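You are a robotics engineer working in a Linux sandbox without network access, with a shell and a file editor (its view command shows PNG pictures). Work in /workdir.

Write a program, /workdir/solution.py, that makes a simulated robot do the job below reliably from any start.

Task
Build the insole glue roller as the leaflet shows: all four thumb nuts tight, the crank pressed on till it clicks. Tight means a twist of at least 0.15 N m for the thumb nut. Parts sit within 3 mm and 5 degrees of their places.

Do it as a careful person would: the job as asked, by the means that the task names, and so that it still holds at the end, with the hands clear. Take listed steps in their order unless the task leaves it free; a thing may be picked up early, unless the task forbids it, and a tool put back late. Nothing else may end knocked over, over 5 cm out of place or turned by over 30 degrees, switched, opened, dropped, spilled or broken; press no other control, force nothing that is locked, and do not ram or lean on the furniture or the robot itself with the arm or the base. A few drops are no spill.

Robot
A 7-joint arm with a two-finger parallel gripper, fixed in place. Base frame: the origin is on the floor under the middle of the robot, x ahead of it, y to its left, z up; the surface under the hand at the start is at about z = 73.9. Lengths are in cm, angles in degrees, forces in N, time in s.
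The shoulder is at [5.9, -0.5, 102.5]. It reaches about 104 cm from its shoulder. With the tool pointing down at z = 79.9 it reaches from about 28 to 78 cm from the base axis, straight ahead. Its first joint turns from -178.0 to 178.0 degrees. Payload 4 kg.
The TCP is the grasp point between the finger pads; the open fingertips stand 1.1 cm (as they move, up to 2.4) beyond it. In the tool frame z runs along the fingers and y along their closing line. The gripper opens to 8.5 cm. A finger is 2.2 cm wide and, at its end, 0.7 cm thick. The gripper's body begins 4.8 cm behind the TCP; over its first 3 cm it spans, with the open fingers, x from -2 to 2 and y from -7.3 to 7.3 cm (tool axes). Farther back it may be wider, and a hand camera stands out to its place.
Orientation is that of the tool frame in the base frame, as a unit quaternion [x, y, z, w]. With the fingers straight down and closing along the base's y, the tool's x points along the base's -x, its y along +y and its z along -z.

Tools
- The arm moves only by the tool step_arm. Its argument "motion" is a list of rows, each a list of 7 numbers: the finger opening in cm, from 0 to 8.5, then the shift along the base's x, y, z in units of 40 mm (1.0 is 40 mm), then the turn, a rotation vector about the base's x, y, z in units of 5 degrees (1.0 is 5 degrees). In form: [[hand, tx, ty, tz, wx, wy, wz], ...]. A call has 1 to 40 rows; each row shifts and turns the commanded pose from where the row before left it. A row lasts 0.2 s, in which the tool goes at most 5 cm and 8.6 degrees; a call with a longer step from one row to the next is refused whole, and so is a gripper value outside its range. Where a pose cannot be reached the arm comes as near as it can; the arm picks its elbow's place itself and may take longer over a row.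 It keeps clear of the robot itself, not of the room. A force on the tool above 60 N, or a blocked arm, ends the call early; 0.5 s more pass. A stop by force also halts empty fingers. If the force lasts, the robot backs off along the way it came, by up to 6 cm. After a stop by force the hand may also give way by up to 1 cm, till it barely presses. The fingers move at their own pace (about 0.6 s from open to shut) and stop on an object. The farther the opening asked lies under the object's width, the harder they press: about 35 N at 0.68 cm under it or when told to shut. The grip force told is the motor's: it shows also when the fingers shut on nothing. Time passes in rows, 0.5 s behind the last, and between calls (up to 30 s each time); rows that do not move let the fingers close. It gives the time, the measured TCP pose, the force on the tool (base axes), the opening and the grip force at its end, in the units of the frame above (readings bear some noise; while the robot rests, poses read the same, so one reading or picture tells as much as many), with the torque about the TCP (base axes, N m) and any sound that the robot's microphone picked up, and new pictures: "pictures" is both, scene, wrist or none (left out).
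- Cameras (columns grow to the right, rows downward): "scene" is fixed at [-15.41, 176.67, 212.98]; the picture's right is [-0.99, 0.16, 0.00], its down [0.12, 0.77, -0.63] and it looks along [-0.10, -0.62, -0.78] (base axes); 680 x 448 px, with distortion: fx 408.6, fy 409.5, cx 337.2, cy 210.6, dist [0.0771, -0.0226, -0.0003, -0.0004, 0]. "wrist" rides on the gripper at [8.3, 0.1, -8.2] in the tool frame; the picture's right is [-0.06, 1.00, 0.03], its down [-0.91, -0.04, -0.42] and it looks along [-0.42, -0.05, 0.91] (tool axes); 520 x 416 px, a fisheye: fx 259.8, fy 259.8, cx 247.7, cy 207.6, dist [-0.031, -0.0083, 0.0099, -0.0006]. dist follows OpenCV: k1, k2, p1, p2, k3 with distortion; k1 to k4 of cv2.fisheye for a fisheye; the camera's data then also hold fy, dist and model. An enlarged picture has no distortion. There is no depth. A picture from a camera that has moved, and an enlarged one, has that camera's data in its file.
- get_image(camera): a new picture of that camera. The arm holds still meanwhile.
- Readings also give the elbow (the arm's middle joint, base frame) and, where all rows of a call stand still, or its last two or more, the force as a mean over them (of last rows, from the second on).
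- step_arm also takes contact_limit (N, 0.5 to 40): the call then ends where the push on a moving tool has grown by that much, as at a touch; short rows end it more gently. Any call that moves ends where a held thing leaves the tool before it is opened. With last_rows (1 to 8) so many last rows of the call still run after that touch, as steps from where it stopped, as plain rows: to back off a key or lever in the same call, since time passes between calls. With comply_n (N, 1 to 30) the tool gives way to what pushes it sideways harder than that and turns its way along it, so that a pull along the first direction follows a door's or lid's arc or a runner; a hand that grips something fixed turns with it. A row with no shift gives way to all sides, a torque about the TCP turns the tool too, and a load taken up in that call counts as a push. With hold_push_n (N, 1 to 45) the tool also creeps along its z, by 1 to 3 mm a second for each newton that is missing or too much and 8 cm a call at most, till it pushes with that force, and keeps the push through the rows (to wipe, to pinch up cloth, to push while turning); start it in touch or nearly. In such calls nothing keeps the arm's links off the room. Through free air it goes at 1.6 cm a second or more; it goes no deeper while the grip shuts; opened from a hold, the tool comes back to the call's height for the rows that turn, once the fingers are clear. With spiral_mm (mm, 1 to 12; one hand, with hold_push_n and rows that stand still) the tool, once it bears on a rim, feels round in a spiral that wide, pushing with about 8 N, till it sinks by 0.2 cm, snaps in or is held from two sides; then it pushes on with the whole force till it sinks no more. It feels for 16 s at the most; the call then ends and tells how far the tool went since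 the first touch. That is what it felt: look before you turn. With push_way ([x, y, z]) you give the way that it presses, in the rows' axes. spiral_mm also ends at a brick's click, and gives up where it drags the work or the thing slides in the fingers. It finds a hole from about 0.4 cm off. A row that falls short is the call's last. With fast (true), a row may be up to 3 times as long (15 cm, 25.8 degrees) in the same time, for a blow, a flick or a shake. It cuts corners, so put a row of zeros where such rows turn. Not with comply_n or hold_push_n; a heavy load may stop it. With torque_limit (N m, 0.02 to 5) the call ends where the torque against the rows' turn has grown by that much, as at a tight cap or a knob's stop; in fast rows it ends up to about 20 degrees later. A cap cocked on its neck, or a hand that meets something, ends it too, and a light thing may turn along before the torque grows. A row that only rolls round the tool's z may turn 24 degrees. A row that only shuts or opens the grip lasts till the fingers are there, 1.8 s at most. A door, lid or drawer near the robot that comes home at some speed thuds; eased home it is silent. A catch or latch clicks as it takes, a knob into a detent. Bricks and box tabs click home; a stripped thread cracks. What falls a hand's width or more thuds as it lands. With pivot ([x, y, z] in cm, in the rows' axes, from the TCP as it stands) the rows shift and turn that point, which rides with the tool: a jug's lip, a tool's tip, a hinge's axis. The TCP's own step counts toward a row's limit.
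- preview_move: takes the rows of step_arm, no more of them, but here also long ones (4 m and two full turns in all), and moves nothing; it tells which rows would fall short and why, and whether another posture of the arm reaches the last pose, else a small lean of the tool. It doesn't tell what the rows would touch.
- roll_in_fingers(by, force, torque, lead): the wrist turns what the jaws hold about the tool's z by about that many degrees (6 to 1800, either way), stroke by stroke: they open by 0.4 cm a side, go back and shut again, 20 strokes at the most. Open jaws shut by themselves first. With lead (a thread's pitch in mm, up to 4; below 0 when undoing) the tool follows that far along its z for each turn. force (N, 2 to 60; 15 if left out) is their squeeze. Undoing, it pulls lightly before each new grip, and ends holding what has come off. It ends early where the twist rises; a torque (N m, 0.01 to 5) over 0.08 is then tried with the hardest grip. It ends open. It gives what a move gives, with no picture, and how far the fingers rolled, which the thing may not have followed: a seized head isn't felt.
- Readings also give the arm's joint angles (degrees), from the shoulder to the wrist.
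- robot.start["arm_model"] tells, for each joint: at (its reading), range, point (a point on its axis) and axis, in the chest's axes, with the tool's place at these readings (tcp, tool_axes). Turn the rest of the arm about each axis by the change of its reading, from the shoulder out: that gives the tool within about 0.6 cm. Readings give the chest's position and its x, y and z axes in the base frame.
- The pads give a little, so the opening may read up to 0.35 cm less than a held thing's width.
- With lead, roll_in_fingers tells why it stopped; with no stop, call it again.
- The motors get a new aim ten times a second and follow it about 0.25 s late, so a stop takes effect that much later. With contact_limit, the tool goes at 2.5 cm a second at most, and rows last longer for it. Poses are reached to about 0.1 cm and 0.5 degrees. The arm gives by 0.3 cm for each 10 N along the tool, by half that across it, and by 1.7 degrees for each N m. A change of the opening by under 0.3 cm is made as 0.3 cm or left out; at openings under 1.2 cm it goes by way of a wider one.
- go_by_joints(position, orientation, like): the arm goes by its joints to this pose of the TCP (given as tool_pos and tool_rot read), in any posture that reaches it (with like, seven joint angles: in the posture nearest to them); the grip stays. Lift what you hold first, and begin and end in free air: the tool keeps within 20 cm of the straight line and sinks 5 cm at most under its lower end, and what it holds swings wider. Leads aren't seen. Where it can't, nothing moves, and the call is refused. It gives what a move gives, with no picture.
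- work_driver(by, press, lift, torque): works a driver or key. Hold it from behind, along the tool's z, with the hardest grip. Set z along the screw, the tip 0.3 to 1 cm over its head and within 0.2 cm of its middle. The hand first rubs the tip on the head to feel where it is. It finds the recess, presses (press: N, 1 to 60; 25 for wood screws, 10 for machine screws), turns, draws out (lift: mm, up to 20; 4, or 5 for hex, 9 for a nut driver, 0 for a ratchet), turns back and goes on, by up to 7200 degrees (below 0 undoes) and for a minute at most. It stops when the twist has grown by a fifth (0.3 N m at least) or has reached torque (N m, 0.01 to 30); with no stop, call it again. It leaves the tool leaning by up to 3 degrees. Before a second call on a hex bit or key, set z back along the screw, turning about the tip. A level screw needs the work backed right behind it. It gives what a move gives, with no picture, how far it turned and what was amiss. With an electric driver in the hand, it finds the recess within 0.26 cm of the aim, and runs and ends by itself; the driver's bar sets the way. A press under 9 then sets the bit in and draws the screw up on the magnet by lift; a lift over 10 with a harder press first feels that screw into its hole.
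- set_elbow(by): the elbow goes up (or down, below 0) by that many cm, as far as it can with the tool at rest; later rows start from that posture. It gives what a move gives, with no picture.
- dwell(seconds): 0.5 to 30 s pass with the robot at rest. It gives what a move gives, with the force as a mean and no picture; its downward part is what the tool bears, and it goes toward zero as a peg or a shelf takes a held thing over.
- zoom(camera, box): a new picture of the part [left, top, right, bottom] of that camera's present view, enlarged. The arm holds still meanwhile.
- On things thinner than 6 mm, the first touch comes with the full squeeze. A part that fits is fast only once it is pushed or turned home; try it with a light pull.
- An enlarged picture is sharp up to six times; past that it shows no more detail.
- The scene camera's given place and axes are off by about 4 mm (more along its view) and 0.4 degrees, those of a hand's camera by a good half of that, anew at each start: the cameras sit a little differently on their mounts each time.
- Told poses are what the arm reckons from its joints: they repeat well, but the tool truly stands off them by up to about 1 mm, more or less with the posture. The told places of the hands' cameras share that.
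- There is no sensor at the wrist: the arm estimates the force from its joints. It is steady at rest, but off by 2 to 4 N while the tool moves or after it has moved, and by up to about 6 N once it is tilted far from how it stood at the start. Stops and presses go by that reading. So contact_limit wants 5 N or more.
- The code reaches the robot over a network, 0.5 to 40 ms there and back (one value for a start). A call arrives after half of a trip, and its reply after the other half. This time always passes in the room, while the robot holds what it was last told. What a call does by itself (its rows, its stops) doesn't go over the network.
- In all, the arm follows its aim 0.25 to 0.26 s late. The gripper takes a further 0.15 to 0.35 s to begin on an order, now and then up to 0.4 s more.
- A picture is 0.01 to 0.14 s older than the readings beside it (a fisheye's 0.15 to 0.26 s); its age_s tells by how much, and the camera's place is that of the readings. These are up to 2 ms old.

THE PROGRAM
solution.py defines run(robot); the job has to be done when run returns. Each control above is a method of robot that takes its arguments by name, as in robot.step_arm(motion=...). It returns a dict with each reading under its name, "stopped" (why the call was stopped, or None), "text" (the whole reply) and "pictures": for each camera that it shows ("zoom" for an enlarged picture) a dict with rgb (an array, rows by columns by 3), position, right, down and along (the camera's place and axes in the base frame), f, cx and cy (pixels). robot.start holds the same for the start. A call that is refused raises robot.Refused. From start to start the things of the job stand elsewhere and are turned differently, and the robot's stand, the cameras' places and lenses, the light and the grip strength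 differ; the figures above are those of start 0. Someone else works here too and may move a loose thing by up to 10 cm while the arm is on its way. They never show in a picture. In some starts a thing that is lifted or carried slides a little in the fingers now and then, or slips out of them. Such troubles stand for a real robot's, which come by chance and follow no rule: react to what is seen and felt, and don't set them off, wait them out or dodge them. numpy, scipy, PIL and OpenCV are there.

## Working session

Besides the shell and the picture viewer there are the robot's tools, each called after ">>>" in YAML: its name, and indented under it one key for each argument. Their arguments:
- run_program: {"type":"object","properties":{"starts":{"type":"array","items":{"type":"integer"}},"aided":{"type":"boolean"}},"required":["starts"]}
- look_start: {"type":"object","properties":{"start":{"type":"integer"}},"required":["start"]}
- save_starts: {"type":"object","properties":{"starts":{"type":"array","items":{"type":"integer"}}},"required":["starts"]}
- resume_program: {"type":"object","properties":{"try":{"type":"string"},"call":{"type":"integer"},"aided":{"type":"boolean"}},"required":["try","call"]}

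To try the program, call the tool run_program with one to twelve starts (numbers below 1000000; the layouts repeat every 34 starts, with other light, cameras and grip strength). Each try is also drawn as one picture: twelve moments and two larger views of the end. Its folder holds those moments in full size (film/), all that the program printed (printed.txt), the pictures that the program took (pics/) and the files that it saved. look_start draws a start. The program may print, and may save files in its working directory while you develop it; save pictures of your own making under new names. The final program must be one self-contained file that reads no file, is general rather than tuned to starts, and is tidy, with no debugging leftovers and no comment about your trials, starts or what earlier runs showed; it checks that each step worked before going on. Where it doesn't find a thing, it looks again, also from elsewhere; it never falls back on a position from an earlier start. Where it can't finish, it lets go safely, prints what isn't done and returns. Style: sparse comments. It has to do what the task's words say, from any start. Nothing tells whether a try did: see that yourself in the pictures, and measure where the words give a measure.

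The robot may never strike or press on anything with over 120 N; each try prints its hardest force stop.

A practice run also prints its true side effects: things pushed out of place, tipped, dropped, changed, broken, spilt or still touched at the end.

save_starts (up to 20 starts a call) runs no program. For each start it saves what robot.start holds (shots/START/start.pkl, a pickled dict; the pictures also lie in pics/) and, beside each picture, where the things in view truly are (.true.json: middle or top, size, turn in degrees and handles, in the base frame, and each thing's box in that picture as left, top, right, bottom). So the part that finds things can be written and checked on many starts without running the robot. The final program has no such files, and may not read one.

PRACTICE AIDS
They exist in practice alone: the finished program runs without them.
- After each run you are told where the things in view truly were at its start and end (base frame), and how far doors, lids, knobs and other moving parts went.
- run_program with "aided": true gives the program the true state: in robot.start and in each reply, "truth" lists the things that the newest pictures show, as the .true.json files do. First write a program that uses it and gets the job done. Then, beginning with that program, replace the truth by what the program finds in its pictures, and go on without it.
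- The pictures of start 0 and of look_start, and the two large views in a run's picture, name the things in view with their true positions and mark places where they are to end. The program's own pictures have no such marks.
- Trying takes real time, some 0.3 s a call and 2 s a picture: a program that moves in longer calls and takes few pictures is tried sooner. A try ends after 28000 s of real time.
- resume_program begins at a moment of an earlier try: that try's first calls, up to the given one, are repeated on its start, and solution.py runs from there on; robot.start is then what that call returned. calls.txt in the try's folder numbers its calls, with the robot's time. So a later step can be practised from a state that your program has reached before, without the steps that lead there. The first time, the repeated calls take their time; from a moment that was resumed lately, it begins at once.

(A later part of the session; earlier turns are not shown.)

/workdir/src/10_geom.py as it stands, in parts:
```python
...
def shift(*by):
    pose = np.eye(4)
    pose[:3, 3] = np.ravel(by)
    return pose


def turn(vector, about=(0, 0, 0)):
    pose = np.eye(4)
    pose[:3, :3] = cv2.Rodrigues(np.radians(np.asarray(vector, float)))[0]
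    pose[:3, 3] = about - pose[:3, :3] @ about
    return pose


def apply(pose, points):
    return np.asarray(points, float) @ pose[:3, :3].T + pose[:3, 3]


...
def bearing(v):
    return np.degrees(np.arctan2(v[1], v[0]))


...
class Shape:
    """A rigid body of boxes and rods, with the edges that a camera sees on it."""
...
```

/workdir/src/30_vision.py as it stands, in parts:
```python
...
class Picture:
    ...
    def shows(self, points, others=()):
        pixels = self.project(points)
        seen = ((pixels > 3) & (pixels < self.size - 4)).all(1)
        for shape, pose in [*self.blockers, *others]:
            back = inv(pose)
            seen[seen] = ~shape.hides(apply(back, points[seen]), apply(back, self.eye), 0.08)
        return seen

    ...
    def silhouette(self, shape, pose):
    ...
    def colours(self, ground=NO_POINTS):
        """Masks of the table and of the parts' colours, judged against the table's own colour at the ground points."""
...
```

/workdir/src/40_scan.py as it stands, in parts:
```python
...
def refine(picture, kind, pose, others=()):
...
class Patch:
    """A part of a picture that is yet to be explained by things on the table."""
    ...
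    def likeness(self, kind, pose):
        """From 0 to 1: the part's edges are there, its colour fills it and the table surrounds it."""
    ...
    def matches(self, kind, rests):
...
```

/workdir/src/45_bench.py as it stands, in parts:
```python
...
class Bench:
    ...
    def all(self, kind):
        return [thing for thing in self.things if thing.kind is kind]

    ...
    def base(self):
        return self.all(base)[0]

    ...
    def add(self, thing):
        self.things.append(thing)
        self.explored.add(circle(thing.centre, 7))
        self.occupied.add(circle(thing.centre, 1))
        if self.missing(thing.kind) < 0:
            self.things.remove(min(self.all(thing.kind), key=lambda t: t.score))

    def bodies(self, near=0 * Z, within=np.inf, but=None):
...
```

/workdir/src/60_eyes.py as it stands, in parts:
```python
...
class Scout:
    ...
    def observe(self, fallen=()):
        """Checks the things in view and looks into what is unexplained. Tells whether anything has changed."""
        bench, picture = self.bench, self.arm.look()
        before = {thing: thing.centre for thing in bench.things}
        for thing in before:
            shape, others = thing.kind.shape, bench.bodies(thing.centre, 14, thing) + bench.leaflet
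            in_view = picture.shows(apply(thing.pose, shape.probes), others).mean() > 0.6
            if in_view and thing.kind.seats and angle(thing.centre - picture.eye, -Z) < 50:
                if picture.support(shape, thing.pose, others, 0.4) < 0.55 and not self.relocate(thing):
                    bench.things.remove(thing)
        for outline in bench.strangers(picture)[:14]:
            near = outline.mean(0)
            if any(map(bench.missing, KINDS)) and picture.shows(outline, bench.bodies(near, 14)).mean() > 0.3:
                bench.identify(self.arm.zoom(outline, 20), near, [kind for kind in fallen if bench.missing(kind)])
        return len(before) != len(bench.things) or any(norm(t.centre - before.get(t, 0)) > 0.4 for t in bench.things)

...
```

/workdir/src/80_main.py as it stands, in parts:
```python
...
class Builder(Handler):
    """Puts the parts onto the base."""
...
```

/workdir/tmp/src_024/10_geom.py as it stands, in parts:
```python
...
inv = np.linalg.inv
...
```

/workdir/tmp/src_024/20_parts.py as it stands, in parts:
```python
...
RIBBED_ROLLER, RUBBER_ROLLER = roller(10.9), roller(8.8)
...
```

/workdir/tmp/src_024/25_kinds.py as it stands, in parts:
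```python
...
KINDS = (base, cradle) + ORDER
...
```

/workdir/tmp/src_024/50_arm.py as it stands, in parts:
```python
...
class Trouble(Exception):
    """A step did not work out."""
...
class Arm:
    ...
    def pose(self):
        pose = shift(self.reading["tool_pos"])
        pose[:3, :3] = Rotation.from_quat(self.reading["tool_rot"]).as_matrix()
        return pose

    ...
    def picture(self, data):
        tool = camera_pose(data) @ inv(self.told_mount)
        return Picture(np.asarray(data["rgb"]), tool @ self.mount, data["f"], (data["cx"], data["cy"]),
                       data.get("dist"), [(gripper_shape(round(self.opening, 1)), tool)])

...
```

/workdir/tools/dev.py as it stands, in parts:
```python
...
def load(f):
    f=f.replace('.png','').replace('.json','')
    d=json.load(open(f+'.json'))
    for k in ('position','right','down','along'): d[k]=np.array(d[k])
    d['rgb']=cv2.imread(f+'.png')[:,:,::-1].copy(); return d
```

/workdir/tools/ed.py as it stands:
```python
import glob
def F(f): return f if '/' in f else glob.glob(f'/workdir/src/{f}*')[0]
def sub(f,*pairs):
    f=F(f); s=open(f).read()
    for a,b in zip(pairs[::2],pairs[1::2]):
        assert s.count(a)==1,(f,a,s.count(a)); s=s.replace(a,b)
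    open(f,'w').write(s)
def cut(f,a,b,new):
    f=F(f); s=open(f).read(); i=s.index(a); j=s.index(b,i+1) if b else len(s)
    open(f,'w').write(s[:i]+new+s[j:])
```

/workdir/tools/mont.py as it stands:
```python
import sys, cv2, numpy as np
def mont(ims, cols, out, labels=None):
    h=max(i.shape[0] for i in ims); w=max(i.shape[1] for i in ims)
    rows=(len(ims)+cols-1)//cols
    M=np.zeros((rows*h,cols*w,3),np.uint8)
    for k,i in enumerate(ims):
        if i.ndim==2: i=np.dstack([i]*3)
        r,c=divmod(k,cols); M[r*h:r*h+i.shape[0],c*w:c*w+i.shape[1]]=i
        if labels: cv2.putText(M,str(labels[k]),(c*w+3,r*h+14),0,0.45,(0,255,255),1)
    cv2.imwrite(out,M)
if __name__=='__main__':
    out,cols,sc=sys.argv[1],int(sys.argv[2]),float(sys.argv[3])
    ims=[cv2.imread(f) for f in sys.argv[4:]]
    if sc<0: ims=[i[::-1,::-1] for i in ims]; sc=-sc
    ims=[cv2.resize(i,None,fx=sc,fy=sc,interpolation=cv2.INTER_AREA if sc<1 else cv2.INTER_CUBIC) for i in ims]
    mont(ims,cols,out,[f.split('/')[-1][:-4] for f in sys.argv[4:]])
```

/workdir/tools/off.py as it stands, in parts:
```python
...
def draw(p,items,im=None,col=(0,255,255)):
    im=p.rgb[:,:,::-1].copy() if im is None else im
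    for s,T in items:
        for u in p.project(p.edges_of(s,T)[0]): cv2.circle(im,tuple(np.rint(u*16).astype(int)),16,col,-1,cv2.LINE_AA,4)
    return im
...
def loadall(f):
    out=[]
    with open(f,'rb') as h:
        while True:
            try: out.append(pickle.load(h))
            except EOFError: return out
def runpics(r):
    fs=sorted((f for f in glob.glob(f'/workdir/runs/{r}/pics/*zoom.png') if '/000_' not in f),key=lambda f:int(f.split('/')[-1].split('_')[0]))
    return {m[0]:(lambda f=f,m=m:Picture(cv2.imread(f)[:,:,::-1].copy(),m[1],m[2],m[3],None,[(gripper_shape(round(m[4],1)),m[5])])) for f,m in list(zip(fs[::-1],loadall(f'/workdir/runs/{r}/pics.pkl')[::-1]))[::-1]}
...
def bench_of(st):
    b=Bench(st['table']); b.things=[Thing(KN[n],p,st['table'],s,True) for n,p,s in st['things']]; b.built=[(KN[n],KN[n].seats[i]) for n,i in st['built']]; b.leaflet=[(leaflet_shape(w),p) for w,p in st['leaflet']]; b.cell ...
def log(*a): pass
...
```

```bash
cd /workdir && cat > tmp/t8.py <<'E'
exec(open('/workdir/tools/off.py').read())
r='023_start294'; P=runpics(r); b=bench_of(loadall(f'/workdir/runs/{r}/state.pkl')[0]); ims=[]
for n in (29,):
    p=P[n](); col=p.colours(b.ground); im=p.rgb[:,:,::-1].copy(); ims.append(im.copy()); im[col['black']]=(0,255,0); ims.append(im)
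    T=shift(51.58,48.46,b.table+3)@turn(bearing(b.all(cradle)[0].pose[:3,0])*Z); m=p.silhouette(Shape(RUBBER_ROLLER.solids[:1]),T)
    lv=np.log(p.smooth+10); lv=lv-np.median(lv[col['bare']],0); v=lv[m]; print(np.percentile(v[:,0]-v[:,1],[10,50,90]),np.percentile(v[:,2]-v[:,1],[10,50,90]),np.percentile(v.mean(1),[10,50,90]),np.median(p.rgb[col['bare']],0),np.median(p.rgb[m],0))
mont([cv2.resize(i,None,fx=.6,fy=.6,interpolation=cv2.INTER_AREA) for i in ims],2,'/workdir/tmp/a.png')
# colour fill of every kind in every run, from the first wide survey pictures
R={}
for f in sorted(glob.glob('/workdir/runs/02[234]_*/state.pkl')):
    r=f.split('/')[-2]
    if '730' in r: continue
    st=loadall(f)[0]; b=bench_of(st); P=runpics(r); meta={m[0]:m for m in loadall(f'/workdir/runs/{r}/pics.pkl')}
    for n in P:
        if n>=st['n'] or meta[n][2]<330: continue
        p=None
        for t in b.things:
            q=apply(inv(meta[n][1]),t.centre); u=meta[n][3]+meta[n][2]*q[:2]/q[2]
            if not(0<u.min() and u.max()<700): continue
            p=p or P[n]()
            if p.shows(t.hull).all():
                if not hasattr(p,'c'): p.c=p.colours(b.ground); lv=np.log(p.smooth+10); p.lv=lv-np.median(lv[p.c['bare']],0) if p.c['bare'].any() else None
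                if p.lv is None: continue
                m=p.silhouette(t.kind.shape,t.pose); v=p.lv[m]
                R.setdefault(t.kind.name,{}).setdefault(r[9:],[]).append([p.c[t.kind.colour][m].mean(),np.median(v[:,0]-v[:,1]),np.median(v[:,2]-v[:,1]),np.median(v.mean(1))])
for k,d in R.items():
    M={r:np.median(v,0) for r,v in d.items()}; A=np.array(list(M.values()))
    print(k,len(A),'red',A[:,1].min().round(2),A[:,1].max().round(2),'blue',A[:,2].min().round(2),A[:,2].max().round(2),'light',A[:,3].min().round(2),A[:,3].max().round(2),'worst fill',[(r,round(float(M[r][0]),2)) for r in sorted(M,key=lambda r:M[r][0])[:3]])
E
python tmp/t8.py
```

```text
[-0.04 -0.02  0.05] [0.03 0.17 0.2 ] [-1.32 -0.86 -0.66] [182. 165. 133.] [65. 60. 58.]
base 29 red -0.38 -0.21 blue -0.09 0.07 light -0.54 -0.07 worst fill [('802', 0.88), ('114', 0.88), ('221', 0.88)]
bearing cover 29 red -0.1 -0.01 blue 0.06 0.21 light -1.13 -0.68 worst fill [('879', 0.97), ('547', 0.98), ('1', 0.99)]
buffer sleeve 29 red 0.73 1.3 blue -0.96 0.16 light -1.13 -0.4 worst fill [('6', 0.83), ('879', 0.88), ('802', 0.89)]
glue trough 23 red -0.09 -0.01 blue 0.0 0.19 light 0.03 0.37 worst fill [('694', 0.87), ('879', 0.95), ('444', 0.97)]
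ribbed roller 25 red -0.1 -0.01 blue 0.04 0.16 light -0.27 0.06 worst fill [('221', 0.66), ('6', 0.66), ('654', 0.68)]
rubber roller 24 red -0.09 0.0 blue 0.09 0.19 light -1.12 -0.78 worst fill [('619', 0.8), ('221', 0.81), ('583', 0.81)]
cradle 25 red 0.03 0.15 blue -0.11 0.11 light -0.82 -0.5 worst fill [('21', 0.98), ('294', 0.99), ('256', 1.0)]
bottom bearing 29 red 0.07 0.27 blue -0.95 -0.33 light -0.78 -0.12 worst fill [('802', 0.85), ('583', 0.89), ('1', 0.9)]
feed plate 23 red -0.14 -0.02 blue 0.08 0.19 light -0.44 0.05 worst fill [('547', 0.97), ('365', 0.98), ('510', 0.98)]
thumb nut 29 red 0.11 0.27 blue -1.16 -0.44 light -0.83 -0.16 worst fill [('510', 0.85), ('11', 0.87), ('844', 0.9)]
middle bearing 29 red -0.6 -0.24 blue 0.41 0.68 light -0.9 -0.19 worst fill [('917', 0.71), ('844', 0.77), ('365', 0.84)]
top bridge 24 red -0.38 -0.25 blue -0.06 0.05 light -0.57 -0.19 worst fill [('221', 0.85), ('767', 0.88), ('30', 0.88)]
crank 28 red -0.12 0.04 blue 0.01 0.18 light -1.24 -0.84 worst fill [('444', 0.64), ('619', 0.67), ('654', 0.68)]
```

View /workdir/tmp/a.png

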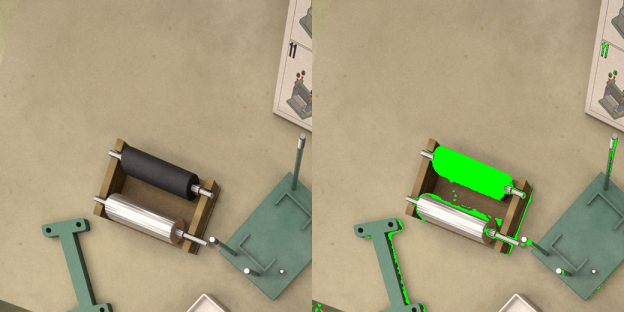

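```bash
cd /workdir && cat > tmp/t8.py <<'E'
exec(open('/workdir/tools/off.py').read())
r='023_start294'; P=runpics(r); b=bench_of(loadall(f'/workdir/runs/{r}/state.pkl')[0]); ims=[]
cr=b.all(cradle)[0]; rb=b.all(ribbed_roller)[0]; print(cr.centre,bearing(cr.pose[:3,0]),rb.centre,bearing(rb.pose[:3,0]))
for known in [b.base.bodies, b.base.bodies+cr.bodies+rb.bodies]:
    p=P[29](); pa=Patch(p,b.table,known+b.leaflet,b.ground)
    T=refine(p,rubber_roller,shift(51.58,48.46,b.table+3)@turn(bearing(rb.pose[:3,0])*Z))
    print(pa.likeness(rubber_roller,T),[(k.name,t.centre,round(t.score,2)) for k in (rubber_roller,ribbed_roller,cradle,crank,feed_plate,cover,trough) for t in pa.matches(k,[shift(k.stored_at*Z)])])
    im=draw(p,known+[(RUBBER_ROLLER,T)]); im[~pa.view]//=2; ims.append(im)
mont(ims,2,'/workdir/tmp/a.png')
E
python tmp/t8.py; sed -n 1,31p runs/023_start294/log.txt | cut -c1-110 | awk 'NR>6' | head -26
```

```text
[48.01 47.69 75.68] 99.50580185919932 [44.14 45.96 77.06] -78.86329013647813
0.8274865409892814 [('rubber roller', array([51.56, 48.38, 77.06]), 0.83), ('ribbed roller', array([44.08, 45.81, 77.06]), 0.78), ('cradle', array([48.01, 47.63, 75.68]), 0.74)]
0.82713182948634 [('rubber roller', array([51.56, 48.38, 77.06]), 0.83), ('glue trough', array([50.94, 50.12, 75.14]), 0.52)]
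[35]   identify [68.83 11.08] [('thumb nut', 0.97), ('thumb nut', 0.96)]  0.54
[40]   identify [34.18 -3.59] [('bottom bearing', 0.94), ('bearing cover', 0.89)]  1.84
[41]   identify [ 52.54 -18.32] [('buffer sleeve', 0.97), ('crank', 0.88)]  0.44
[42]   identify [ 38.84 -21.13] [('buffer sleeve', 0.96), ('buffer sleeve', 0.96)]  0.21
[50]   identify [ 4.25 64.45] []  6.23
[51]   identify [15.4  39.96] []  1.06
[54]   identify [14.22 10.55] [('buffer sleeve', 0.96)] dropped 17.2
[57]   identify [20.42  7.49] []  4.09
[60]   identify [24.21 -4.18] []  10.99
[63]   identify [ 29.87 -17.54] []  1.46
[66]   identify [91.2  6.9] []  2.49
[71]   identify [86.55 39.46] []  1.33
[74]   identify [-16.8   71.86] []  33.17
[75]   identify [12.16 37.47] []  6.45
[76]   identify [-9.49 31.97] []  0.55
[79]   identify [ 7.14 18.67] []  20.57
[80]   identify [-20.84  59.15] []  33.03
[81]   identify [13.87 60.14] []  2.79
[82]   identify [-3.35 49.97] []  0.06
[83]   identify [13.26 49.19] []  0.96
[84]   identify [-7.22 52.13] []  0.36
[85]   identify [-3.02 43.85] []  0.37
[86]   identify [-8.98 49.91] []  0.31
[87]   identify [-0.27 41.4 ] []  0.74
[87] missing ['rubber roller']
```

View /workdir/tmp/a.png

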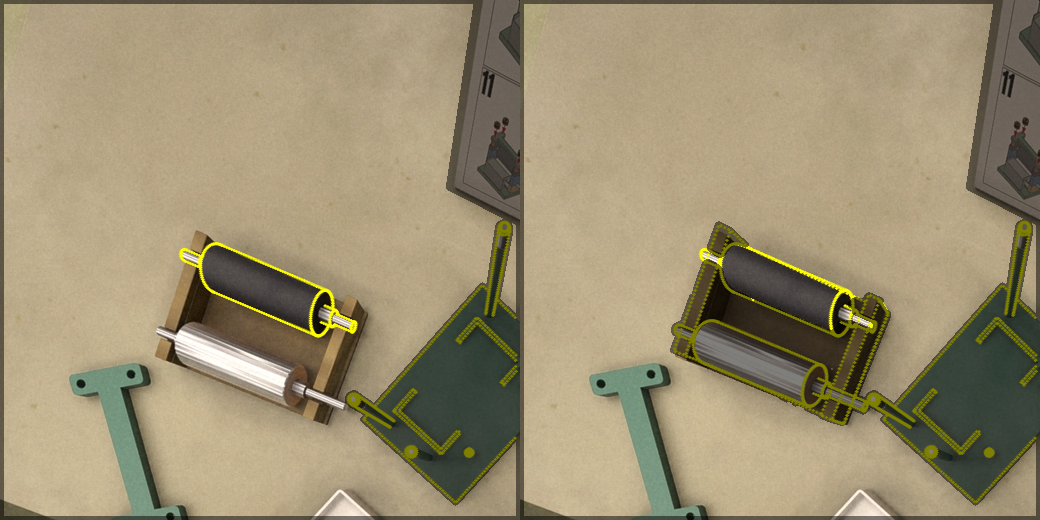

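```bash
cd /workdir && PYTHONPATH=tools python - <<'E'
from ed import *
sub('60','''            if any(map(bench.missing, KINDS)) and picture.shows(outline, bench.bodies(near, 14)).mean() > 0.3:''','''            unexplained = picture.shows(outline + 0.6 * Z, bench.bodies(near, 14)).mean() > 0.3
            if unexplained and any(map(bench.missing, KINDS)):''')
E
cat tmp/drop.py tmp/noroll.py tools/b.sh tools/ev.sh
```

```text
import re as _re
_S=int(_re.search(r'start(\d+)',_os.getcwd()).group(1)) if 'start' in _os.getcwd() else 0
_rng=np.random.default_rng(_S+SEED)
_tv=Scout.travel; _last=[None]; _cnt=Counter()
def _t(self,goal,height=OVER_POSTS):
    a=self.arm
    if self.load and _last[0] is not self.seen:
        _last[0]=self.seen; key=(self.load.name,len(self.bench.built))
        if not _cnt[key] and _rng.random()<P.get(self.load.name.split()[0],P['*']):
            _cnt[key]+=1
            path=self.route(self.raised(goal,height)); n=int(2+_rng.random()*(len(path)-3)*FRAC)
            a.go(path[:n]); harsh=_rng.random()<HARSH and not self.load.rolls
            if harsh:
                p=turn(_rng.uniform(35,60)*heading(a.azimuth(a.aim[:3,3])+_rng.choice([0,180])+_rng.uniform(-25,25)),a.aim[:3,3])@a.aim
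                h=apply(a.aim,self.outline())[:,2].min()-self.bench.table
                with suppress(Trouble): _tv(self,p,max(h,8))
                a.grip=OPEN; a.follow([a.aim]*5)
            else:
                a.grip=min(OPEN,self.grip.width+1.5); a.follow((path[n:]+[path[-1]]*5)[:5])
            log('DROPPED',self.load.name,'harsh' if harsh else '',a.aim[:3,3]-self.bench.table*Z,'on base' if self.bench.on_base(a.aim[:3,3]) else '')
            raise Trouble('injected drop')
        _cnt[key]+=1
    _tv(self,goal,height)
Scout.travel=_t
def truth_near(s,kind,at):
    t=sorted(tr(s.arm,kind.name),key=lambda t:norm(np.array(t[0])-at))[:1]
    return t and (np.array(t[0][0]),t[0][1],t[0][2])
_ex=Scout.examine
def _e(self,kind,near):
    snap(self,'exam'); t=_tm.process_time(); ok=_ex(self,kind,near); tt=truth_near(self,kind,near); log('  TRUTH',tt,'cpu',_tm.process_time()-t)
    _pk.dump((_N[0],kind.name,near,tt),open('examtruth.pkl','ab'))
    return ok
Scout.examine=_e
class _Done(Exception): pass
_roll=Arm.roll; _tighten=Builder.tighten
def _r(self,by,torque): _roll(self,40,torque); raise _Done
def _tg(self,seat):
    try: _tighten(self,seat)
    except _Done: self.let_go(0.2)
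Arm.roll=_r; Builder.tighten=_tg
#!/bin/sh
cd /workdir; cat src/*.py tools/devwrap.py ${1:-tmp/exp.py} > solution.py; cd tmp && python ../solution.py; rm -f log.txt
#!/bin/sh
grep -E "DROPPED|SHOVE|TROUBLE [^i]|examined|TRUTH|RELAY$2" /workdir/runs/$1/log.txt | sed -e 's/array//; s/  */ /g; s/cost.* w / w /' | awk '/TRUTH/{sub(/^\[[0-9]*\]/,""); printf " %s",$0; next}{printf "\n%s",$0}' | cut -c1-190
```

```bash
cd /workdir && cat > tmp/putback.py <<'E'
_aim=Builder.aim_at_seat; _pb=set(); _rng2=np.random.default_rng(_S+77)
def _a(self,stop):
    r=_aim(self,stop); k=self.load.name
    if k not in _pb and _S>1000:
        _pb.add(k)
        if _rng2.random()<(.4 if self.load.shape.radius>4.5 else .1): raise Trouble('forced put-back '+k)
    return r
Builder.aim_at_seat=_a
E
(echo "SEED=1; P={'*':.3,'ribbed':.15,'rubber':.15,'buffer':.15,'thumb':.2,'crank':.5}; FRAC=.6; HARSH=.3"; cat tmp/drop.py tmp/noroll.py tmp/putback.py) > tmp/exp.py; sh tools/b.sh
```

```text
(no output)
```

>>> run_program:
  starts: [730,917,619,480,1048,1075,1120,1146,1165,1200,1247,1285]
  aided: true

```text
start 730: the program ran to its end; ended at 1324 s after 646 calls; force stops 0; side effects: none; picture: runs/025_start730/film.png
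truly, at the start (base frame, cm): glue roller base middle [46.8, 20.8, 82.5], turned -72.0 degrees; glue trough middle [29.5, 26.8, 75.7], turned -76.0 degrees; bottom bearing middle [60.1, 26.8, 76.2], turned -91.0 degrees; bottom bearing middle [56.1, -0.7, 76.2], turned -165.0 degrees; ribbed roller middle [43.4, 46.9, 77.6], turned -173.0 degrees; feed plate middle [32.3, 10.3, 77.7], turned -92.0 degrees; middle bearing middle [31.2, -8.0, 76.9], turned 147.0 degrees; middle bearing middle [57.2, -23.8, 76.9], turned -110.0 degrees; rubber roller middle [51.0, 49.0, 77.6], turned 7.0 degrees; bearing cover middle [51.0, -1.2, 75.4], turned 166.0 degrees; bearing cover middle [62.8, -17.3, 75.4], turned -138.0 degrees; buffer sleeve middle [57.5, -13.2, 75.6], turned -56.0 degrees; buffer sleeve middle [37.9, -4.1, 75.6], turned -104.0 degrees; buffer sleeve middle [55.0, -8.7, 75.6], turned -158.0 degrees; top bridge middle [30.8, 49.7, 75.1], turned -90.0 degrees; thumb nut middle [66.6, -5.5, 75.4], turned 168.0 degrees
truly, at the end (base frame, cm): glue roller base middle [46.8, 20.8, 82.5], turned -72.0 degrees; glue trough middle [48.3, 21.3, 77.3], turned 108.0 degrees; bottom bearing middle [50.6, 13.9, 77.8], turned -72.0 degrees; bottom bearing middle [45.7, 28.7, 77.8], turned -72.0 degrees; ribbed roller middle [48.5, 20.3, 79.4], turned -162.0 degrees; feed plate middle [43.3, 19.7, 79.3], turned -71.0 degrees; middle bearing middle [50.7, 13.9, 81.7], turned -72.0 degrees; middle bearing middle [45.7, 28.7, 81.7], turned -72.0 degrees; rubber roller middle [48.2, 21.3, 83.8], turned -162.0 degrees; bearing cover middle [45.7, 28.7, 84.7], turned -72.0 degrees; bearing cover middle [50.7, 13.9, 84.7], turned -72.0 degrees; buffer sleeve middle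 [43.1, 27.8, 86.5], turned -86.0 degrees; buffer sleeve middle [48.3, 29.5, 86.5], turned -142.0 degrees; top bridge middle [48.2, 21.3, 88.0], turned -72.0 degrees; thumb nut middle [48.1, 13.0, 90.0], turned 162.0 degrees; thumb nut middle [53.2, 14.7, 90.0], turned 46.0 degrees
The glue roller is built: all four thumb nuts are tight and the crank has clicked on.

start 917: the program ran to its end; ended at 2059 s after 955 calls; force stops 0; side effects: none; picture: runs/025_start917/film.png
truly, at the start (base frame, cm): glue roller base middle [31.5, 55.5, 81.3], turned -2.0 degrees; glue trough middle [10.8, 39.9, 74.6], turned -64.0 degrees; bottom bearing middle [63.0, 36.2, 75.1], turned -161.0 degrees; bottom bearing middle [38.9, 37.0, 75.1], turned -35.0 degrees; ribbed roller middle [9.8, 63.6, 76.5], turned -132.0 degrees; feed plate middle [22.8, 31.1, 76.6], turned 36.0 degrees; middle bearing middle [30.0, 26.4, 75.7], turned 40.0 degrees; middle bearing middle [59.7, 25.1, 75.7], turned 63.0 degrees; rubber roller middle [14.3, 70.1, 76.5], turned 48.0 degrees; bearing cover middle [39.3, 16.1, 74.3], turned -36.0 degrees; bearing cover middle [69.8, 24.1, 74.3], turned 29.0 degrees; buffer sleeve middle [53.1, 47.3, 74.5], turned -55.0 degrees; buffer sleeve middle [43.4, 26.8, 74.5], turned 143.0 degrees; buffer sleeve middle [40.0, 9.8, 74.5], turned 99.0 degrees; buffer sleeve middle [42.7, 30.7, 74.5], turned 104.0 degrees; top bridge middle [-1.2, 55.4, 74.0], turned -33.0 degrees
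truly, at the end (base frame, cm): glue roller base middle [31.5, 55.5, 81.3], turned -2.0 degrees; glue trough middle [31.6, 57.0, 76.2], turned -2.0 degrees; bottom bearing middle [39.3, 56.7, 76.7], turned -2.0 degrees; bottom bearing middle [23.8, 57.2, 76.7], turned -2.0 degrees; ribbed roller middle [32.7, 56.9, 78.3], turned -92.0 degrees; feed plate middle [31.4, 51.8, 78.2], turned -2.0 degrees; middle bearing middle [39.3, 56.7, 80.5], turned -2.0 degrees; middle bearing middle [23.7, 57.2, 80.5], turned 178.0 degrees; rubber roller middle [31.5, 57.0, 82.7], turned -92.0 degrees; bearing cover middle [23.7, 57.2, 83.6], turned -2.0 degrees; bearing cover middle [39.3, 56.7, 83.6], turned -2.0 degrees; buffer sleeve middle [39.4, 59.4, 85.4], turned -11.0 degrees; buffer sleeve middle [23.8, 59.9, 85.4], turned -160.0 degrees; buffer sleeve middle [39.2, 54.0, 85.4], turned 141.0 degrees; top bridge middle [31.5, 57.0, 86.9], turned 178.0 degrees; thumb nut middle [39.4, 59.4, 88.9], turned -50.0 degrees
The glue roller is built: all four thumb nuts are tight and the crank has clicked on.

start 619: the program ran to its end; ended at 1419 s after 668 calls; force stops 0; side effects: none; picture: runs/025_start619/film.png
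truly, at the start (base frame, cm): glue roller base middle [44.7, 7.9, 82.6], turned -77.0 degrees; glue trough middle [30.5, 14.8, 75.8], turned -87.0 degrees; bottom bearing middle [27.9, -23.8, 76.3], turned 1.0 degrees; bottom bearing middle [37.7, -12.8, 76.3], turned 3.0 degrees; ribbed roller middle [46.7, 34.3, 77.7], turned 179.0 degrees; feed plate middle [29.4, 0.2, 77.8], turned 39.0 degrees; middle bearing middle [40.5, -19.4, 77.0], turned -81.0 degrees; middle bearing middle [57.1, -9.4, 77.0], turned 19.0 degrees; rubber roller middle [54.5, 35.2, 77.7], turned -1.0 degrees; bearing cover middle [36.1, -38.0, 75.5], turned -14.0 degrees; bearing cover middle [48.0, -25.8, 75.5], turned 7.0 degrees; buffer sleeve middle [49.8, -10.3, 75.7], turned -19.0 degrees; buffer sleeve middle [34.4, -30.5, 75.7], turned 139.0 degrees; buffer sleeve middle [75.1, -15.9, 75.7], turned -33.0 degrees; buffer sleeve middle [48.6, -7.1, 75.7], turned 118.0 degrees; top bridge middle [33.3, 36.4, 75.2], turned 127.0 degrees
truly, at the end (base frame, cm): glue roller base middle [44.7, 7.9, 82.6], turned -77.0 degrees; bottom bearing middle [44.3, 15.8, 77.9], turned 103.0 degrees; bottom bearing middle [47.9, 0.6, 77.9], turned 103.0 degrees; feed plate middle [41.1, 7.0, 79.4], turned -77.0 degrees; middle bearing middle [47.9, 0.6, 81.8], turned -77.0 degrees; middle bearing middle [44.3, 15.8, 81.8], turned 103.0 degrees; rubber roller middle [46.1, 8.2, 83.9], turned 14.0 degrees; bearing cover middle [47.9, 0.6, 84.8], turned 103.0 degrees; bearing cover middle [44.3, 15.8, 84.8], turned 103.0 degrees; buffer sleeve middle [46.9, 16.5, 86.6], turned 54.0 degrees; buffer sleeve middle [50.5, 1.2, 86.6], turned -178.0 degrees; buffer sleeve middle [41.6, 15.1, 86.6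], turned -9.0 degrees; buffer sleeve middle [45.3, -0.1, 86.6], turned 176.0 degrees; top bridge middle [46.1, 8.2, 88.1], turned 103.0 degrees; thumb nut middle [41.7, 15.2, 90.1], turned 63.0 degrees; thumb nut middle [50.5, 1.3, 90.1], turned -106.0 degrees
The glue roller is built: all four thumb nuts are tight and the crank has clicked on.

start 480: the program ran to its end; ended at 1405 s after 657 calls; force stops 0; side effects: none; picture: runs/025_start480/film.png
truly, at the start (base frame, cm): glue roller base middle [52.9, -30.3, 81.7], turned -55.0 degrees; glue trough middle [48.0, -1.3, 75.0], turned -115.0 degrees; bottom bearing middle [37.2, -28.6, 75.5], turned -36.0 degrees; bottom bearing middle [58.2, -9.4, 75.5], turned 128.0 degrees; ribbed roller middle [70.4, 2.2, 76.9], turned 150.0 degrees; feed plate middle [38.6, -16.8, 76.9], turned -124.0 degrees; middle bearing middle [23.6, -49.5, 76.1], turned 150.0 degrees; middle bearing middle [28.8, -37.5, 76.1], turned -179.0 degrees; rubber roller middle [77.6, -0.9, 76.9], turned -30.0 degrees; bearing cover middle [29.3, -26.1, 74.7], turned 156.0 degrees; bearing cover middle [49.5, -64.4, 74.7], turned -89.0 degrees; buffer sleeve middle [37.8, -37.8, 74.9], turned -24.0 degrees; buffer sleeve middle [66.3, -63.1, 74.9], turned 141.0 degrees; buffer sleeve middle [72.4, -14.0, 74.9], turned 37.0 degrees; buffer sleeve middle [43.3, -40.1, 74.9], turned 78.0 degrees; top bridge middle [60.6, 13.6, 74.4], turned -168.0 degrees
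truly, at the end (base frame, cm): glue roller base middle [52.9, -30.3, 81.7], turned -55.0 degrees; glue trough middle [54.1, -29.5, 76.6], turned 125.0 degrees; bottom bearing middle [58.5, -35.9, 77.1], turned 125.0 degrees; bottom bearing middle [49.6, -23.1, 77.1], turned 125.0 degrees; ribbed roller middle [54.7, -30.3, 78.7], turned 35.0 degrees; feed plate middle [49.9, -32.4, 78.5], turned -56.0 degrees; middle bearing middle [58.5, -36.0, 80.9], turned -55.0 degrees; middle bearing middle [49.6, -23.1, 80.9], turned -55.0 degrees; rubber roller middle [54.1, -29.6, 83.1], turned -145.0 degrees; bearing cover middle [49.6, -23.1, 83.9], turned 125.0 degrees; bearing cover middle [58.5, -36.0, 83.9], turned -55.0 degrees; buffer sleeve middle [60.7, -34.3, 85.7], turned 130.0 degrees; buffer sleeve middle [56.3, -37.5, 85.7], turned 13.0 degrees; buffer sleeve middle [51.8, -21.6, 85.7], turned 73.0 degrees; top bridge middle [54.0, -29.5, 87.2], turned 125.0 degrees; thumb nut middle [56.3, -37.5, 89.3], turned 126.0 degrees
The glue roller is built: all four thumb nuts are tight and the crank has clicked on.

start 1048: the program ran to its end; ended at 1378 s after 670 calls; force stops 0; side effects: none; picture: runs/025_start1048/film.png
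truly, at the start (base frame, cm): glue roller base middle [36.2, 38.8, 81.8], turned -54.0 degrees; glue trough middle [19.3, 41.1, 75.1], turned -61.0 degrees; bottom bearing middle [59.3, 36.0, 75.6], turned 104.0 degrees; bottom bearing middle [45.8, 12.0, 75.6], turned -75.0 degrees; ribbed roller middle [23.3, 62.4, 77.0], turned -145.0 degrees; feed plate middle [23.5, 24.3, 77.0], turned 124.0 degrees; middle bearing middle [40.0, 22.8, 76.2], turned -129.0 degrees; middle bearing middle [50.3, 28.2, 76.2], turned 62.0 degrees; rubber roller middle [29.1, 67.7, 77.0], turned 35.0 degrees; bearing cover middle [36.9, 13.4, 74.8], turned -58.0 degrees; bearing cover middle [52.4, 47.6, 74.8], turned 27.0 degrees; buffer sleeve middle [33.3, 22.7, 75.0], turned 91.0 degrees; buffer sleeve middle [67.2, 14.5, 75.0], turned 36.0 degrees; buffer sleeve middle [60.8, 27.2, 75.0], turned -63.0 degrees; buffer sleeve middle [55.1, 21.5, 75.0], turned -105.0 degrees; top bridge middle [4.3, 62.2, 74.5], turned 138.0 degrees
truly, at the end (base frame, cm): glue roller base middle [36.2, 38.8, 81.8], turned -54.0 degrees; bottom bearing middle [32.8, 45.9, 77.2], turned 126.0 degrees; bottom bearing middle [41.9, 33.3, 77.2], turned -54.0 degrees; ribbed roller middle [38.0, 38.7, 78.7], turned -144.0 degrees; feed plate middle [33.2, 36.6, 78.6], turned -54.0 degrees; middle bearing middle [32.8, 46.0, 81.0], turned 126.0 degrees; middle bearing middle [41.9, 33.2, 81.0], turned 126.0 degrees; rubber roller middle [37.4, 39.5, 83.2], turned 36.0 degrees; bearing cover middle [41.9, 33.3, 84.0], turned -54.0 degrees; bearing cover middle [32.8, 46.0, 84.0], turned 126.0 degrees; buffer sleeve middle [35.0, 47.5, 85.8], turned 98.0 degrees; buffer sleeve middle [30.7,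 44.4, 85.8], turned 57.0 degrees; buffer sleeve middle [39.8, 31.7, 85.8], turned -64.0 degrees; buffer sleeve middle [44.1, 34.9, 85.8], turned -126.0 degrees; top bridge middle [37.4, 39.6, 87.3], turned 126.0 degrees; thumb nut middle [39.7, 31.7, 89.4], turned -153.0 degrees
The glue roller is built: all four thumb nuts are tight and the crank has clicked on.

start 1075: the program ran to its end; ended at 1683 s after 797 calls; force stops 0; side effects: none; picture: runs/025_start1075/film.png
truly, at the start (base frame, cm): glue roller base middle [49.8, 52.8, 82.5], turned -38.0 degrees; glue trough middle [32.5, 40.4, 75.8], turned -120.0 degrees; bottom bearing middle [57.7, 19.2, 76.3], turned 145.0 degrees; bottom bearing middle [53.0, 34.1, 76.3], turned 141.0 degrees; ribbed roller middle [29.0, 64.0, 77.7], turned -138.0 degrees; feed plate middle [46.2, 24.0, 77.7], turned -68.0 degrees; middle bearing middle [64.5, 33.0, 76.9], turned -45.0 degrees; middle bearing middle [75.1, 25.5, 76.9], turned 25.0 degrees; rubber roller middle [34.1, 70.0, 77.7], turned 42.0 degrees; bearing cover middle [49.0, 14.7, 75.5], turned -74.0 degrees; bearing cover middle [45.7, 37.1, 75.5], turned 32.0 degrees; buffer sleeve middle [77.2, 34.9, 75.7], turned 3.0 degrees; buffer sleeve middle [67.2, 30.1, 75.7], turned 17.0 degrees; buffer sleeve middle [83.0, 16.6, 75.7], turned -158.0 degrees; buffer sleeve middle [61.0, 36.3, 75.7], turned 128.0 degrees; top bridge middle [17.2, 56.8, 75.2], turned -19.0 degrees
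truly, at the end (base frame, cm): glue roller base middle [49.8, 52.8, 82.5], turned -38.0 degrees; bottom bearing middle [56.9, 49.2, 77.9], turned 142.0 degrees; bottom bearing middle [44.5, 58.7, 77.9], turned -37.0 degrees; ribbed roller middle [51.6, 53.3, 79.4], turned -128.0 degrees; feed plate middle [47.5, 49.8, 79.3], turned -38.0 degrees; middle bearing middle [56.9, 49.1, 81.7], turned -38.0 degrees; middle bearing middle [44.5, 58.7, 81.7], turned 142.0 degrees; rubber roller middle [50.6, 54.0, 83.9], turned 52.0 degrees; bearing cover middle [56.9, 49.1, 84.7], turned -38.0 degrees; bearing cover middle [44.5, 58.7, 84.7], turned 142.0 degrees; buffer sleeve middle [58.5, 51.2, 86.5], turned 30.0 degrees; buffer sleeve middle [55.2, 47.0, 86.5], turned 30.0 degrees; buffer sleeve middle [42.8, 56.6, 86.5], turned -120.0 degrees; buffer sleeve middle [46.1, 60.8, 86.5], turned 9.0 degrees; top bridge middle [50.7, 53.9, 88.0], turned -38.0 degrees; thumb nut middle [42.9, 56.6, 90.1], turned -83.0 degrees
The glue roller is built: all four thumb nuts are tight and the crank has clicked on.

start 1120: the program ran to its end; ended at 2214 s after 1031 calls; force stops 0; side effects: none; picture: runs/025_start1120/film.png
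truly, at the start (base frame, cm): glue roller base middle [41.3, 47.3, 82.3], turned 41.0 degrees; glue trough middle [26.0, 38.7, 75.6], turned -53.0 degrees; bottom bearing middle [86.8, 27.8, 76.1], turned -32.0 degrees; bottom bearing middle [50.7, 39.3, 76.1], turned 27.0 degrees; ribbed roller middle [27.2, 61.9, 77.5], turned -145.0 degrees; feed plate middle [36.3, 24.4, 77.5], turned -60.0 degrees; middle bearing middle [50.2, 0.8, 76.7], turned 66.0 degrees; middle bearing middle [47.6, 15.0, 76.7], turned 112.0 degrees; rubber roller middle [33.0, 67.2, 77.5], turned 35.0 degrees; bearing cover middle [74.5, 10.8, 75.3], turned 146.0 degrees; bearing cover middle [59.4, 23.3, 75.3], turned 89.0 degrees; buffer sleeve middle [41.7, 15.9, 75.5], turned 110.0 degrees; buffer sleeve middle [40.1, 33.5, 75.5], turned -169.0 degrees; buffer sleeve middle [49.3, 29.9, 75.5], turned -47.0 degrees; buffer sleeve middle [44.2, 28.1, 75.5], turned -23.0 degrees; top bridge middle [15.2, 60.5, 75.0], turned -64.0 degrees
truly, at the end (base frame, cm): glue roller base middle [41.3, 47.3, 82.3], turned 41.0 degrees; glue trough middle [40.4, 48.5, 77.2], turned -139.0 degrees; bottom bearing middle [46.3, 53.5, 77.7], turned 41.0 degrees; bottom bearing middle [34.4, 43.3, 77.7], turned 41.0 degrees; ribbed roller middle [41.1, 49.1, 79.2], turned -49.0 degrees; feed plate middle [43.7, 44.5, 79.1], turned 41.0 degrees; middle bearing middle [34.4, 43.3, 81.5], turned -139.0 degrees; middle bearing middle [46.3, 53.5, 81.5], turned -139.0 degrees; rubber roller middle [40.4, 48.4, 83.7], turned -49.0 degrees; bearing cover middle [34.4, 43.3, 84.5], turned -139.0 degrees; bearing cover middle [46.2, 53.5, 84.5], turned 41.0 degrees; buffer sleeve middle [32.7, 45.3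, 86.3], turned -179.0 degrees; buffer sleeve middle [48.0, 51.5, 86.3], turned -175.0 degrees; buffer sleeve middle [44.5, 55.6, 86.3], turned -147.0 degrees; top bridge middle [40.3, 48.4, 87.8], turned -139.0 degrees; thumb nut middle [36.2, 41.2, 89.9], turned -82.0 degrees
The glue roller is built: all four thumb nuts are tight and the crank has clicked on.

start 1146: the program ran to its end; ended at 1690 s after 814 calls; force stops 0; side effects: none; picture: runs/025_start1146/film.png
truly, at the start (base frame, cm): glue roller base middle [59.3, -16.5, 81.6], turned 135.0 degrees; glue trough middle [44.8, -1.4, 74.9], turned -86.0 degrees; bottom bearing middle [54.9, -31.6, 75.4], turned -150.0 degrees; bottom bearing middle [29.9, -57.6, 75.4], turned 144.0 degrees; ribbed roller middle [63.3, 7.5, 76.8], turned 149.0 degrees; feed plate middle [38.7, -12.5, 76.8], turned -43.0 degrees; middle bearing middle [31.0, -16.7, 76.0], turned 72.0 degrees; middle bearing middle [44.5, -30.0, 76.0], turned -102.0 degrees; rubber roller middle [70.6, 4.3, 76.8], turned -31.0 degrees; bearing cover middle [37.3, -33.2, 74.6], turned -82.0 degrees; bearing cover middle [13.6, -45.9, 74.6], turned 61.0 degrees; buffer sleeve middle [50.5, -45.7, 74.8], turned -74.0 degrees; buffer sleeve middle [12.8, -40.7, 74.8], turned -1.0 degrees; buffer sleeve middle [39.9, -43.6, 74.8], turned -129.0 degrees; buffer sleeve middle [46.2, -50.4, 74.8], turned 53.0 degrees; top bridge middle [53.9, 16.3, 74.3], turned 29.0 degrees
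truly, at the end (base frame, cm): glue roller base middle [59.2, -16.5, 81.6], turned 135.0 degrees; bottom bearing middle [52.7, -12.0, 77.0], turned -45.0 degrees; bottom bearing middle [63.7, -23.0, 77.0], turned -45.0 degrees; ribbed roller middle [57.5, -16.8, 78.5], turned 45.0 degrees; feed plate middle [61.9, -13.8, 78.4], turned 135.0 degrees; middle bearing middle [63.8, -23.1, 80.8], turned 135.0 degrees; middle bearing middle [52.7, -12.1, 80.8], turned -45.0 degrees; rubber roller middle [58.3, -17.5, 83.0], turned 45.0 degrees; bearing cover middle [63.8, -23.0, 83.8], turned -45.0 degrees; bearing cover middle [52.7, -12.0, 83.8], turned 135.0 degrees; buffer sleeve middle [61.9, -25.0, 85.6], turned -53.0 degrees; buffer sleeve middle [50.8, -14.0, 85.6], turned 53.0 degrees; buffer sleeve middle [54.6, -10.1, 85.6], turned -127.0 degrees; buffer sleeve middle [65.7, -21.1, 85.6], turned 83.0 degrees; top bridge middle [58.3, -17.6, 87.1], turned -45.0 degrees; thumb nut middle [54.6, -10.1, 89.2], turned -16.0 degrees
The glue roller is built: all four thumb nuts are tight and the crank has clicked on.

start 1165: the program ran to its end; ended at 1384 s after 684 calls; force stops 0; side effects: none; picture: runs/025_start1165/film.png
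truly, at the start (base frame, cm): glue roller base middle [43.9, 38.9, 82.0], turned -65.0 degrees; glue trough middle [46.3, 66.2, 75.3], turned 120.0 degrees; bottom bearing middle [41.5, 12.5, 75.8], turned 46.0 degrees; bottom bearing middle [62.1, 31.0, 75.8], turned -21.0 degrees; ribbed roller middle [31.0, 59.2, 77.2], turned -147.0 degrees; feed plate middle [33.9, 30.5, 77.2], turned 127.0 degrees; middle bearing middle [82.6, 8.1, 76.4], turned -158.0 degrees; middle bearing middle [77.4, 5.6, 76.4], turned -171.0 degrees; rubber roller middle [37.0, 64.4, 77.2], turned 33.0 degrees; bearing cover middle [34.0, 18.9, 75.0], turned 50.0 degrees; bearing cover middle [50.8, 1.2, 75.0], turned -5.0 degrees; buffer sleeve middle [53.1, 45.3, 75.2], turned 92.0 degrees; buffer sleeve middle [57.2, 43.1, 75.2], turned -126.0 degrees; buffer sleeve middle [47.0, 17.5, 75.2], turned 138.0 degrees; buffer sleeve middle [40.1, 18.7, 75.2], turned -81.0 degrees; top bridge middle [15.8, 56.7, 74.7], turned -29.0 degrees
truly, at the end (base frame, cm): glue roller base middle [43.9, 38.9, 82.0], turned -65.0 degrees; bottom bearing middle [42.0, 46.7, 77.4], turned 115.0 degrees; ribbed roller middle [45.7, 38.7, 78.9], turned -155.0 degrees; feed plate middle [40.6, 37.4, 78.8], turned -65.0 degrees; middle bearing middle [42.0, 46.7, 81.2], turned -65.0 degrees; middle bearing middle [48.6, 32.4, 81.2], turned 115.0 degrees; rubber roller middle [45.3, 39.5, 83.4], turned 25.0 degrees; bearing cover middle [40.7, 35.2, 81.9], turned 92.0 degrees; bearing cover middle [48.5, 32.5, 84.2], turned 115.0 degrees; top bridge middle [15.8, 56.7, 74.7], turned -29.0 degrees; hand crank middle [63.5, 1.7, 78.7], turned -57.0 degrees; leaflet middle [74.4, 53.3, 86.6], turned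 -49.0 degrees; hose chart middle [93.4, 68.8, 97.4], turned 123.0 degrees
Stopped, because the bearing cover cannot be got at. Not built in: 1 x bearing cover, 4 x buffer sleeve, 1 x top bridge, 4 x thumb nut, 1 x crank.

start 1200: the program ran to its end; ended at 1540 s after 753 calls; force stops 0; side effects: none; picture: runs/025_start1200/film.png
truly, at the start (base frame, cm): glue roller base middle [49.1, 48.9, 81.2], turned -36.0 degrees; glue trough middle [26.8, 41.3, 74.5], turned -20.0 degrees; bottom bearing middle [78.3, 8.0, 75.0], turned 30.0 degrees; bottom bearing middle [64.7, 28.2, 75.0], turned 121.0 degrees; ribbed roller middle [26.9, 60.4, 76.4], turned -142.0 degrees; feed plate middle [39.0, 20.4, 76.4], turned -58.0 degrees; middle bearing middle [39.3, 39.6, 75.6], turned 62.0 degrees; middle bearing middle [52.6, 0.9, 75.6], turned -130.0 degrees; rubber roller middle [32.4, 66.0, 76.4], turned 38.0 degrees; bearing cover middle [53.9, 10.9, 74.2], turned 131.0 degrees; bearing cover middle [61.3, -1.9, 74.2], turned -123.0 degrees; buffer sleeve middle [41.7, 29.6, 74.4], turned -60.0 degrees; buffer sleeve middle [82.5, 36.4, 74.4], turned -79.0 degrees; buffer sleeve middle [50.9, 27.9, 74.4], turned 90.0 degrees; buffer sleeve middle [77.1, 24.5, 74.4], turned 175.0 degrees; top bridge middle [8.7, 61.6, 73.9], turned -154.0 degrees
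truly, at the end (base frame, cm): glue roller base middle [49.1, 48.9, 81.2], turned -36.0 degrees; bottom bearing middle [56.3, 45.6, 76.6], turned -36.0 degrees; bottom bearing middle [43.7, 54.7, 76.6], turned 144.0 degrees; feed plate middle [46.9, 46.0, 78.0], turned -36.0 degrees; middle bearing middle [56.3, 45.6, 80.4], turned 144.0 degrees; middle bearing middle [43.6, 54.7, 80.4], turned -36.0 degrees; rubber roller middle [49.9, 50.2, 82.6], turned -126.0 degrees; bearing cover middle [56.3, 45.6, 83.4], turned 144.0 degrees; bearing cover middle [43.6, 54.7, 83.4], turned -36.0 degrees; buffer sleeve middle [54.7, 43.4, 85.2], turned -36.0 degrees; buffer sleeve middle [57.9, 47.8, 85.2], turned -58.0 degrees; buffer sleeve middle [42.0, 52.5, 85.2], turned 122.0 degrees; buffer sleeve middle [45.2, 56.9, 85.2], turned -149.0 degrees; top bridge middle [49.9, 50.1, 86.7], turned -36.0 degrees; thumb nut middle [54.7, 43.3, 88.8], turned -26.0 degrees; thumb nut middle [45.2, 56.9, 88.8], turned -10.0 degrees
The glue roller is built: all four thumb nuts are tight and the crank has clicked on.

start 1247: the program ran to its end; ended at 3398 s after 1544 calls; force stops 0; side effects: none; picture: runs/025_start1247/film.png
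truly, at the start (base frame, cm): glue roller base middle [37.7, 54.5, 80.9], turned -20.0 degrees; glue trough middle [16.3, 50.2, 74.1], turned -160.0 degrees; bottom bearing middle [24.6, 45.7, 74.6], turned -26.0 degrees; bottom bearing middle [74.2, 45.2, 74.6], turned 115.0 degrees; ribbed roller middle [18.1, 69.1, 76.0], turned -130.0 degrees; feed plate middle [30.6, 37.3, 76.1], turned -31.0 degrees; middle bearing middle [69.2, 37.4, 75.3], turned 26.0 degrees; middle bearing middle [64.0, 10.3, 75.3], turned -75.0 degrees; rubber roller middle [22.3, 75.8, 76.0], turned 50.0 degrees; bearing cover middle [56.2, 48.9, 73.8], turned -111.0 degrees; bearing cover middle [54.4, 34.5, 73.8], turned 140.0 degrees; buffer sleeve middle [72.8, 18.4, 74.0], turned -125.0 degrees; buffer sleeve middle [47.1, 38.7, 74.0], turned 30.0 degrees; buffer sleeve middle [53.5, 18.4, 74.0], turned 122.0 degrees; buffer sleeve middle [64.1, 33.1, 74.0], turned -149.0 degrees; top bridge middle [0.4, 62.8, 73.5], turned -44.0 degrees
truly, at the end (base frame, cm): glue roller base middle [37.7, 54.5, 80.9], turned -20.0 degrees; glue trough middle [38.3, 55.9, 75.7], turned -20.0 degrees; bottom bearing middle [31.0, 58.6, 76.2], turned -20.0 degrees; ribbed roller middle [39.3, 55.5, 77.8], turned -110.0 degrees; feed plate middle [36.5, 51.1, 77.7], turned -20.0 degrees; middle bearing middle [45.6, 53.2, 80.1], turned -20.0 degrees; middle bearing middle [31.0, 58.6, 80.1], turned -20.0 degrees; rubber roller middle [38.3, 55.9, 82.2], turned 70.0 degrees; bearing cover middle [56.2, 48.9, 73.8], turned -111.0 degrees; bearing cover middle [41.7, 49.9, 82.3], turned -170.0 degrees; buffer sleeve middle [72.8, 18.4, 74.0], turned -125.0 degrees; buffer sleeve middle [47.1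, 38.7, 74.0], turned 30.0 degrees; buffer sleeve middle [53.5, 18.4, 74.0], turned 122.0 degrees; buffer sleeve middle [64.1, 33.1, 74.0], turned -149.0 degrees; top bridge middle [0.4, 62.8, 73.5], turned -44.0 degrees; thumb nut middle [46.0, 23.2, 73.8], turned -75.0 degrees
Stopped, because the bearing cover does not go on. Not built in: 2 x bearing cover, 4 x buffer sleeve, 1 x top bridge, 4 x thumb nut, 1 x crank.

start 1285: the program ran to its end; ended at 2345 s after 1094 calls; force stops 0; side effects: none; picture: runs/025_start1285/film.png
truly, at the start (base frame, cm): glue roller base middle [49.3, -7.2, 81.2], turned 171.0 degrees; glue trough middle [35.0, 1.5, 74.5], turned -107.0 degrees; bottom bearing middle [29.0, -24.3, 75.0], turned 93.0 degrees; bottom bearing middle [49.8, -46.3, 75.0], turned 33.0 degrees; ribbed roller middle [53.7, 14.0, 76.4], turned 168.0 degrees; feed plate middle [28.7, -14.4, 76.4], turned -111.0 degrees; middle bearing middle [38.9, -30.4, 75.6], turned -44.0 degrees; middle bearing middle [23.4, -49.2, 75.6], turned -96.0 degrees; rubber roller middle [61.6, 13.4, 76.4], turned -12.0 degrees; bearing cover middle [27.1, -35.0, 74.2], turned -61.0 degrees; bearing cover middle [52.8, -27.3, 74.2], turned -164.0 degrees; buffer sleeve middle [22.1, -27.4, 74.4], turned 148.0 degrees; buffer sleeve middle [29.1, -56.7, 74.4], turned 133.0 degrees; buffer sleeve middle [39.4, -41.2, 74.4], turned -1.0 degrees; buffer sleeve middle [33.5, -29.5, 74.4], turned 135.0 degrees; top bridge middle [40.6, 19.6, 73.9], turned 103.0 degrees
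truly, at the end (base frame, cm): glue roller base middle [49.3, -7.2, 81.2], turned 171.0 degrees; bottom bearing middle [41.4, -7.5, 76.6], turned 171.0 degrees; ribbed roller middle [48.0, -8.6, 78.1], turned 81.0 degrees; feed plate middle [49.8, -3.6, 78.0], turned 171.0 degrees; middle bearing middle [41.3, -7.5, 80.4], turned -9.0 degrees; middle bearing middle [56.8, -9.9, 80.4], turned 171.0 degrees; rubber roller middle [48.9, -8.7, 82.6], turned -99.0 degrees; bearing cover middle [43.1, -14.1, 74.2], turned 81.0 degrees; bearing cover middle [56.8, -9.9, 83.4], turned 171.0 degrees; buffer sleeve middle [57.2, -7.2, 85.2], turned -151.0 degrees; buffer sleeve middle [41.8, -4.9, 83.6], turned -47.0 degrees; buffer sleeve middle [56.4, -12.6, 85.2], turned 96.0 degrees; buffer sleeve middle [34.5, -28.0, 74.4], turned 86.0 degrees; top bridge middle [49.1, -8.7, 86.0], turned -9.0 degrees; thumb nut middle [41.8, -4.8, 88.8], turned 63.0 degrees; thumb nut middle [57.2, -7.2, 88.8], turned 132.0 degrees
The glue roller is built: all four thumb nuts are tight and the crank has clicked on.
```

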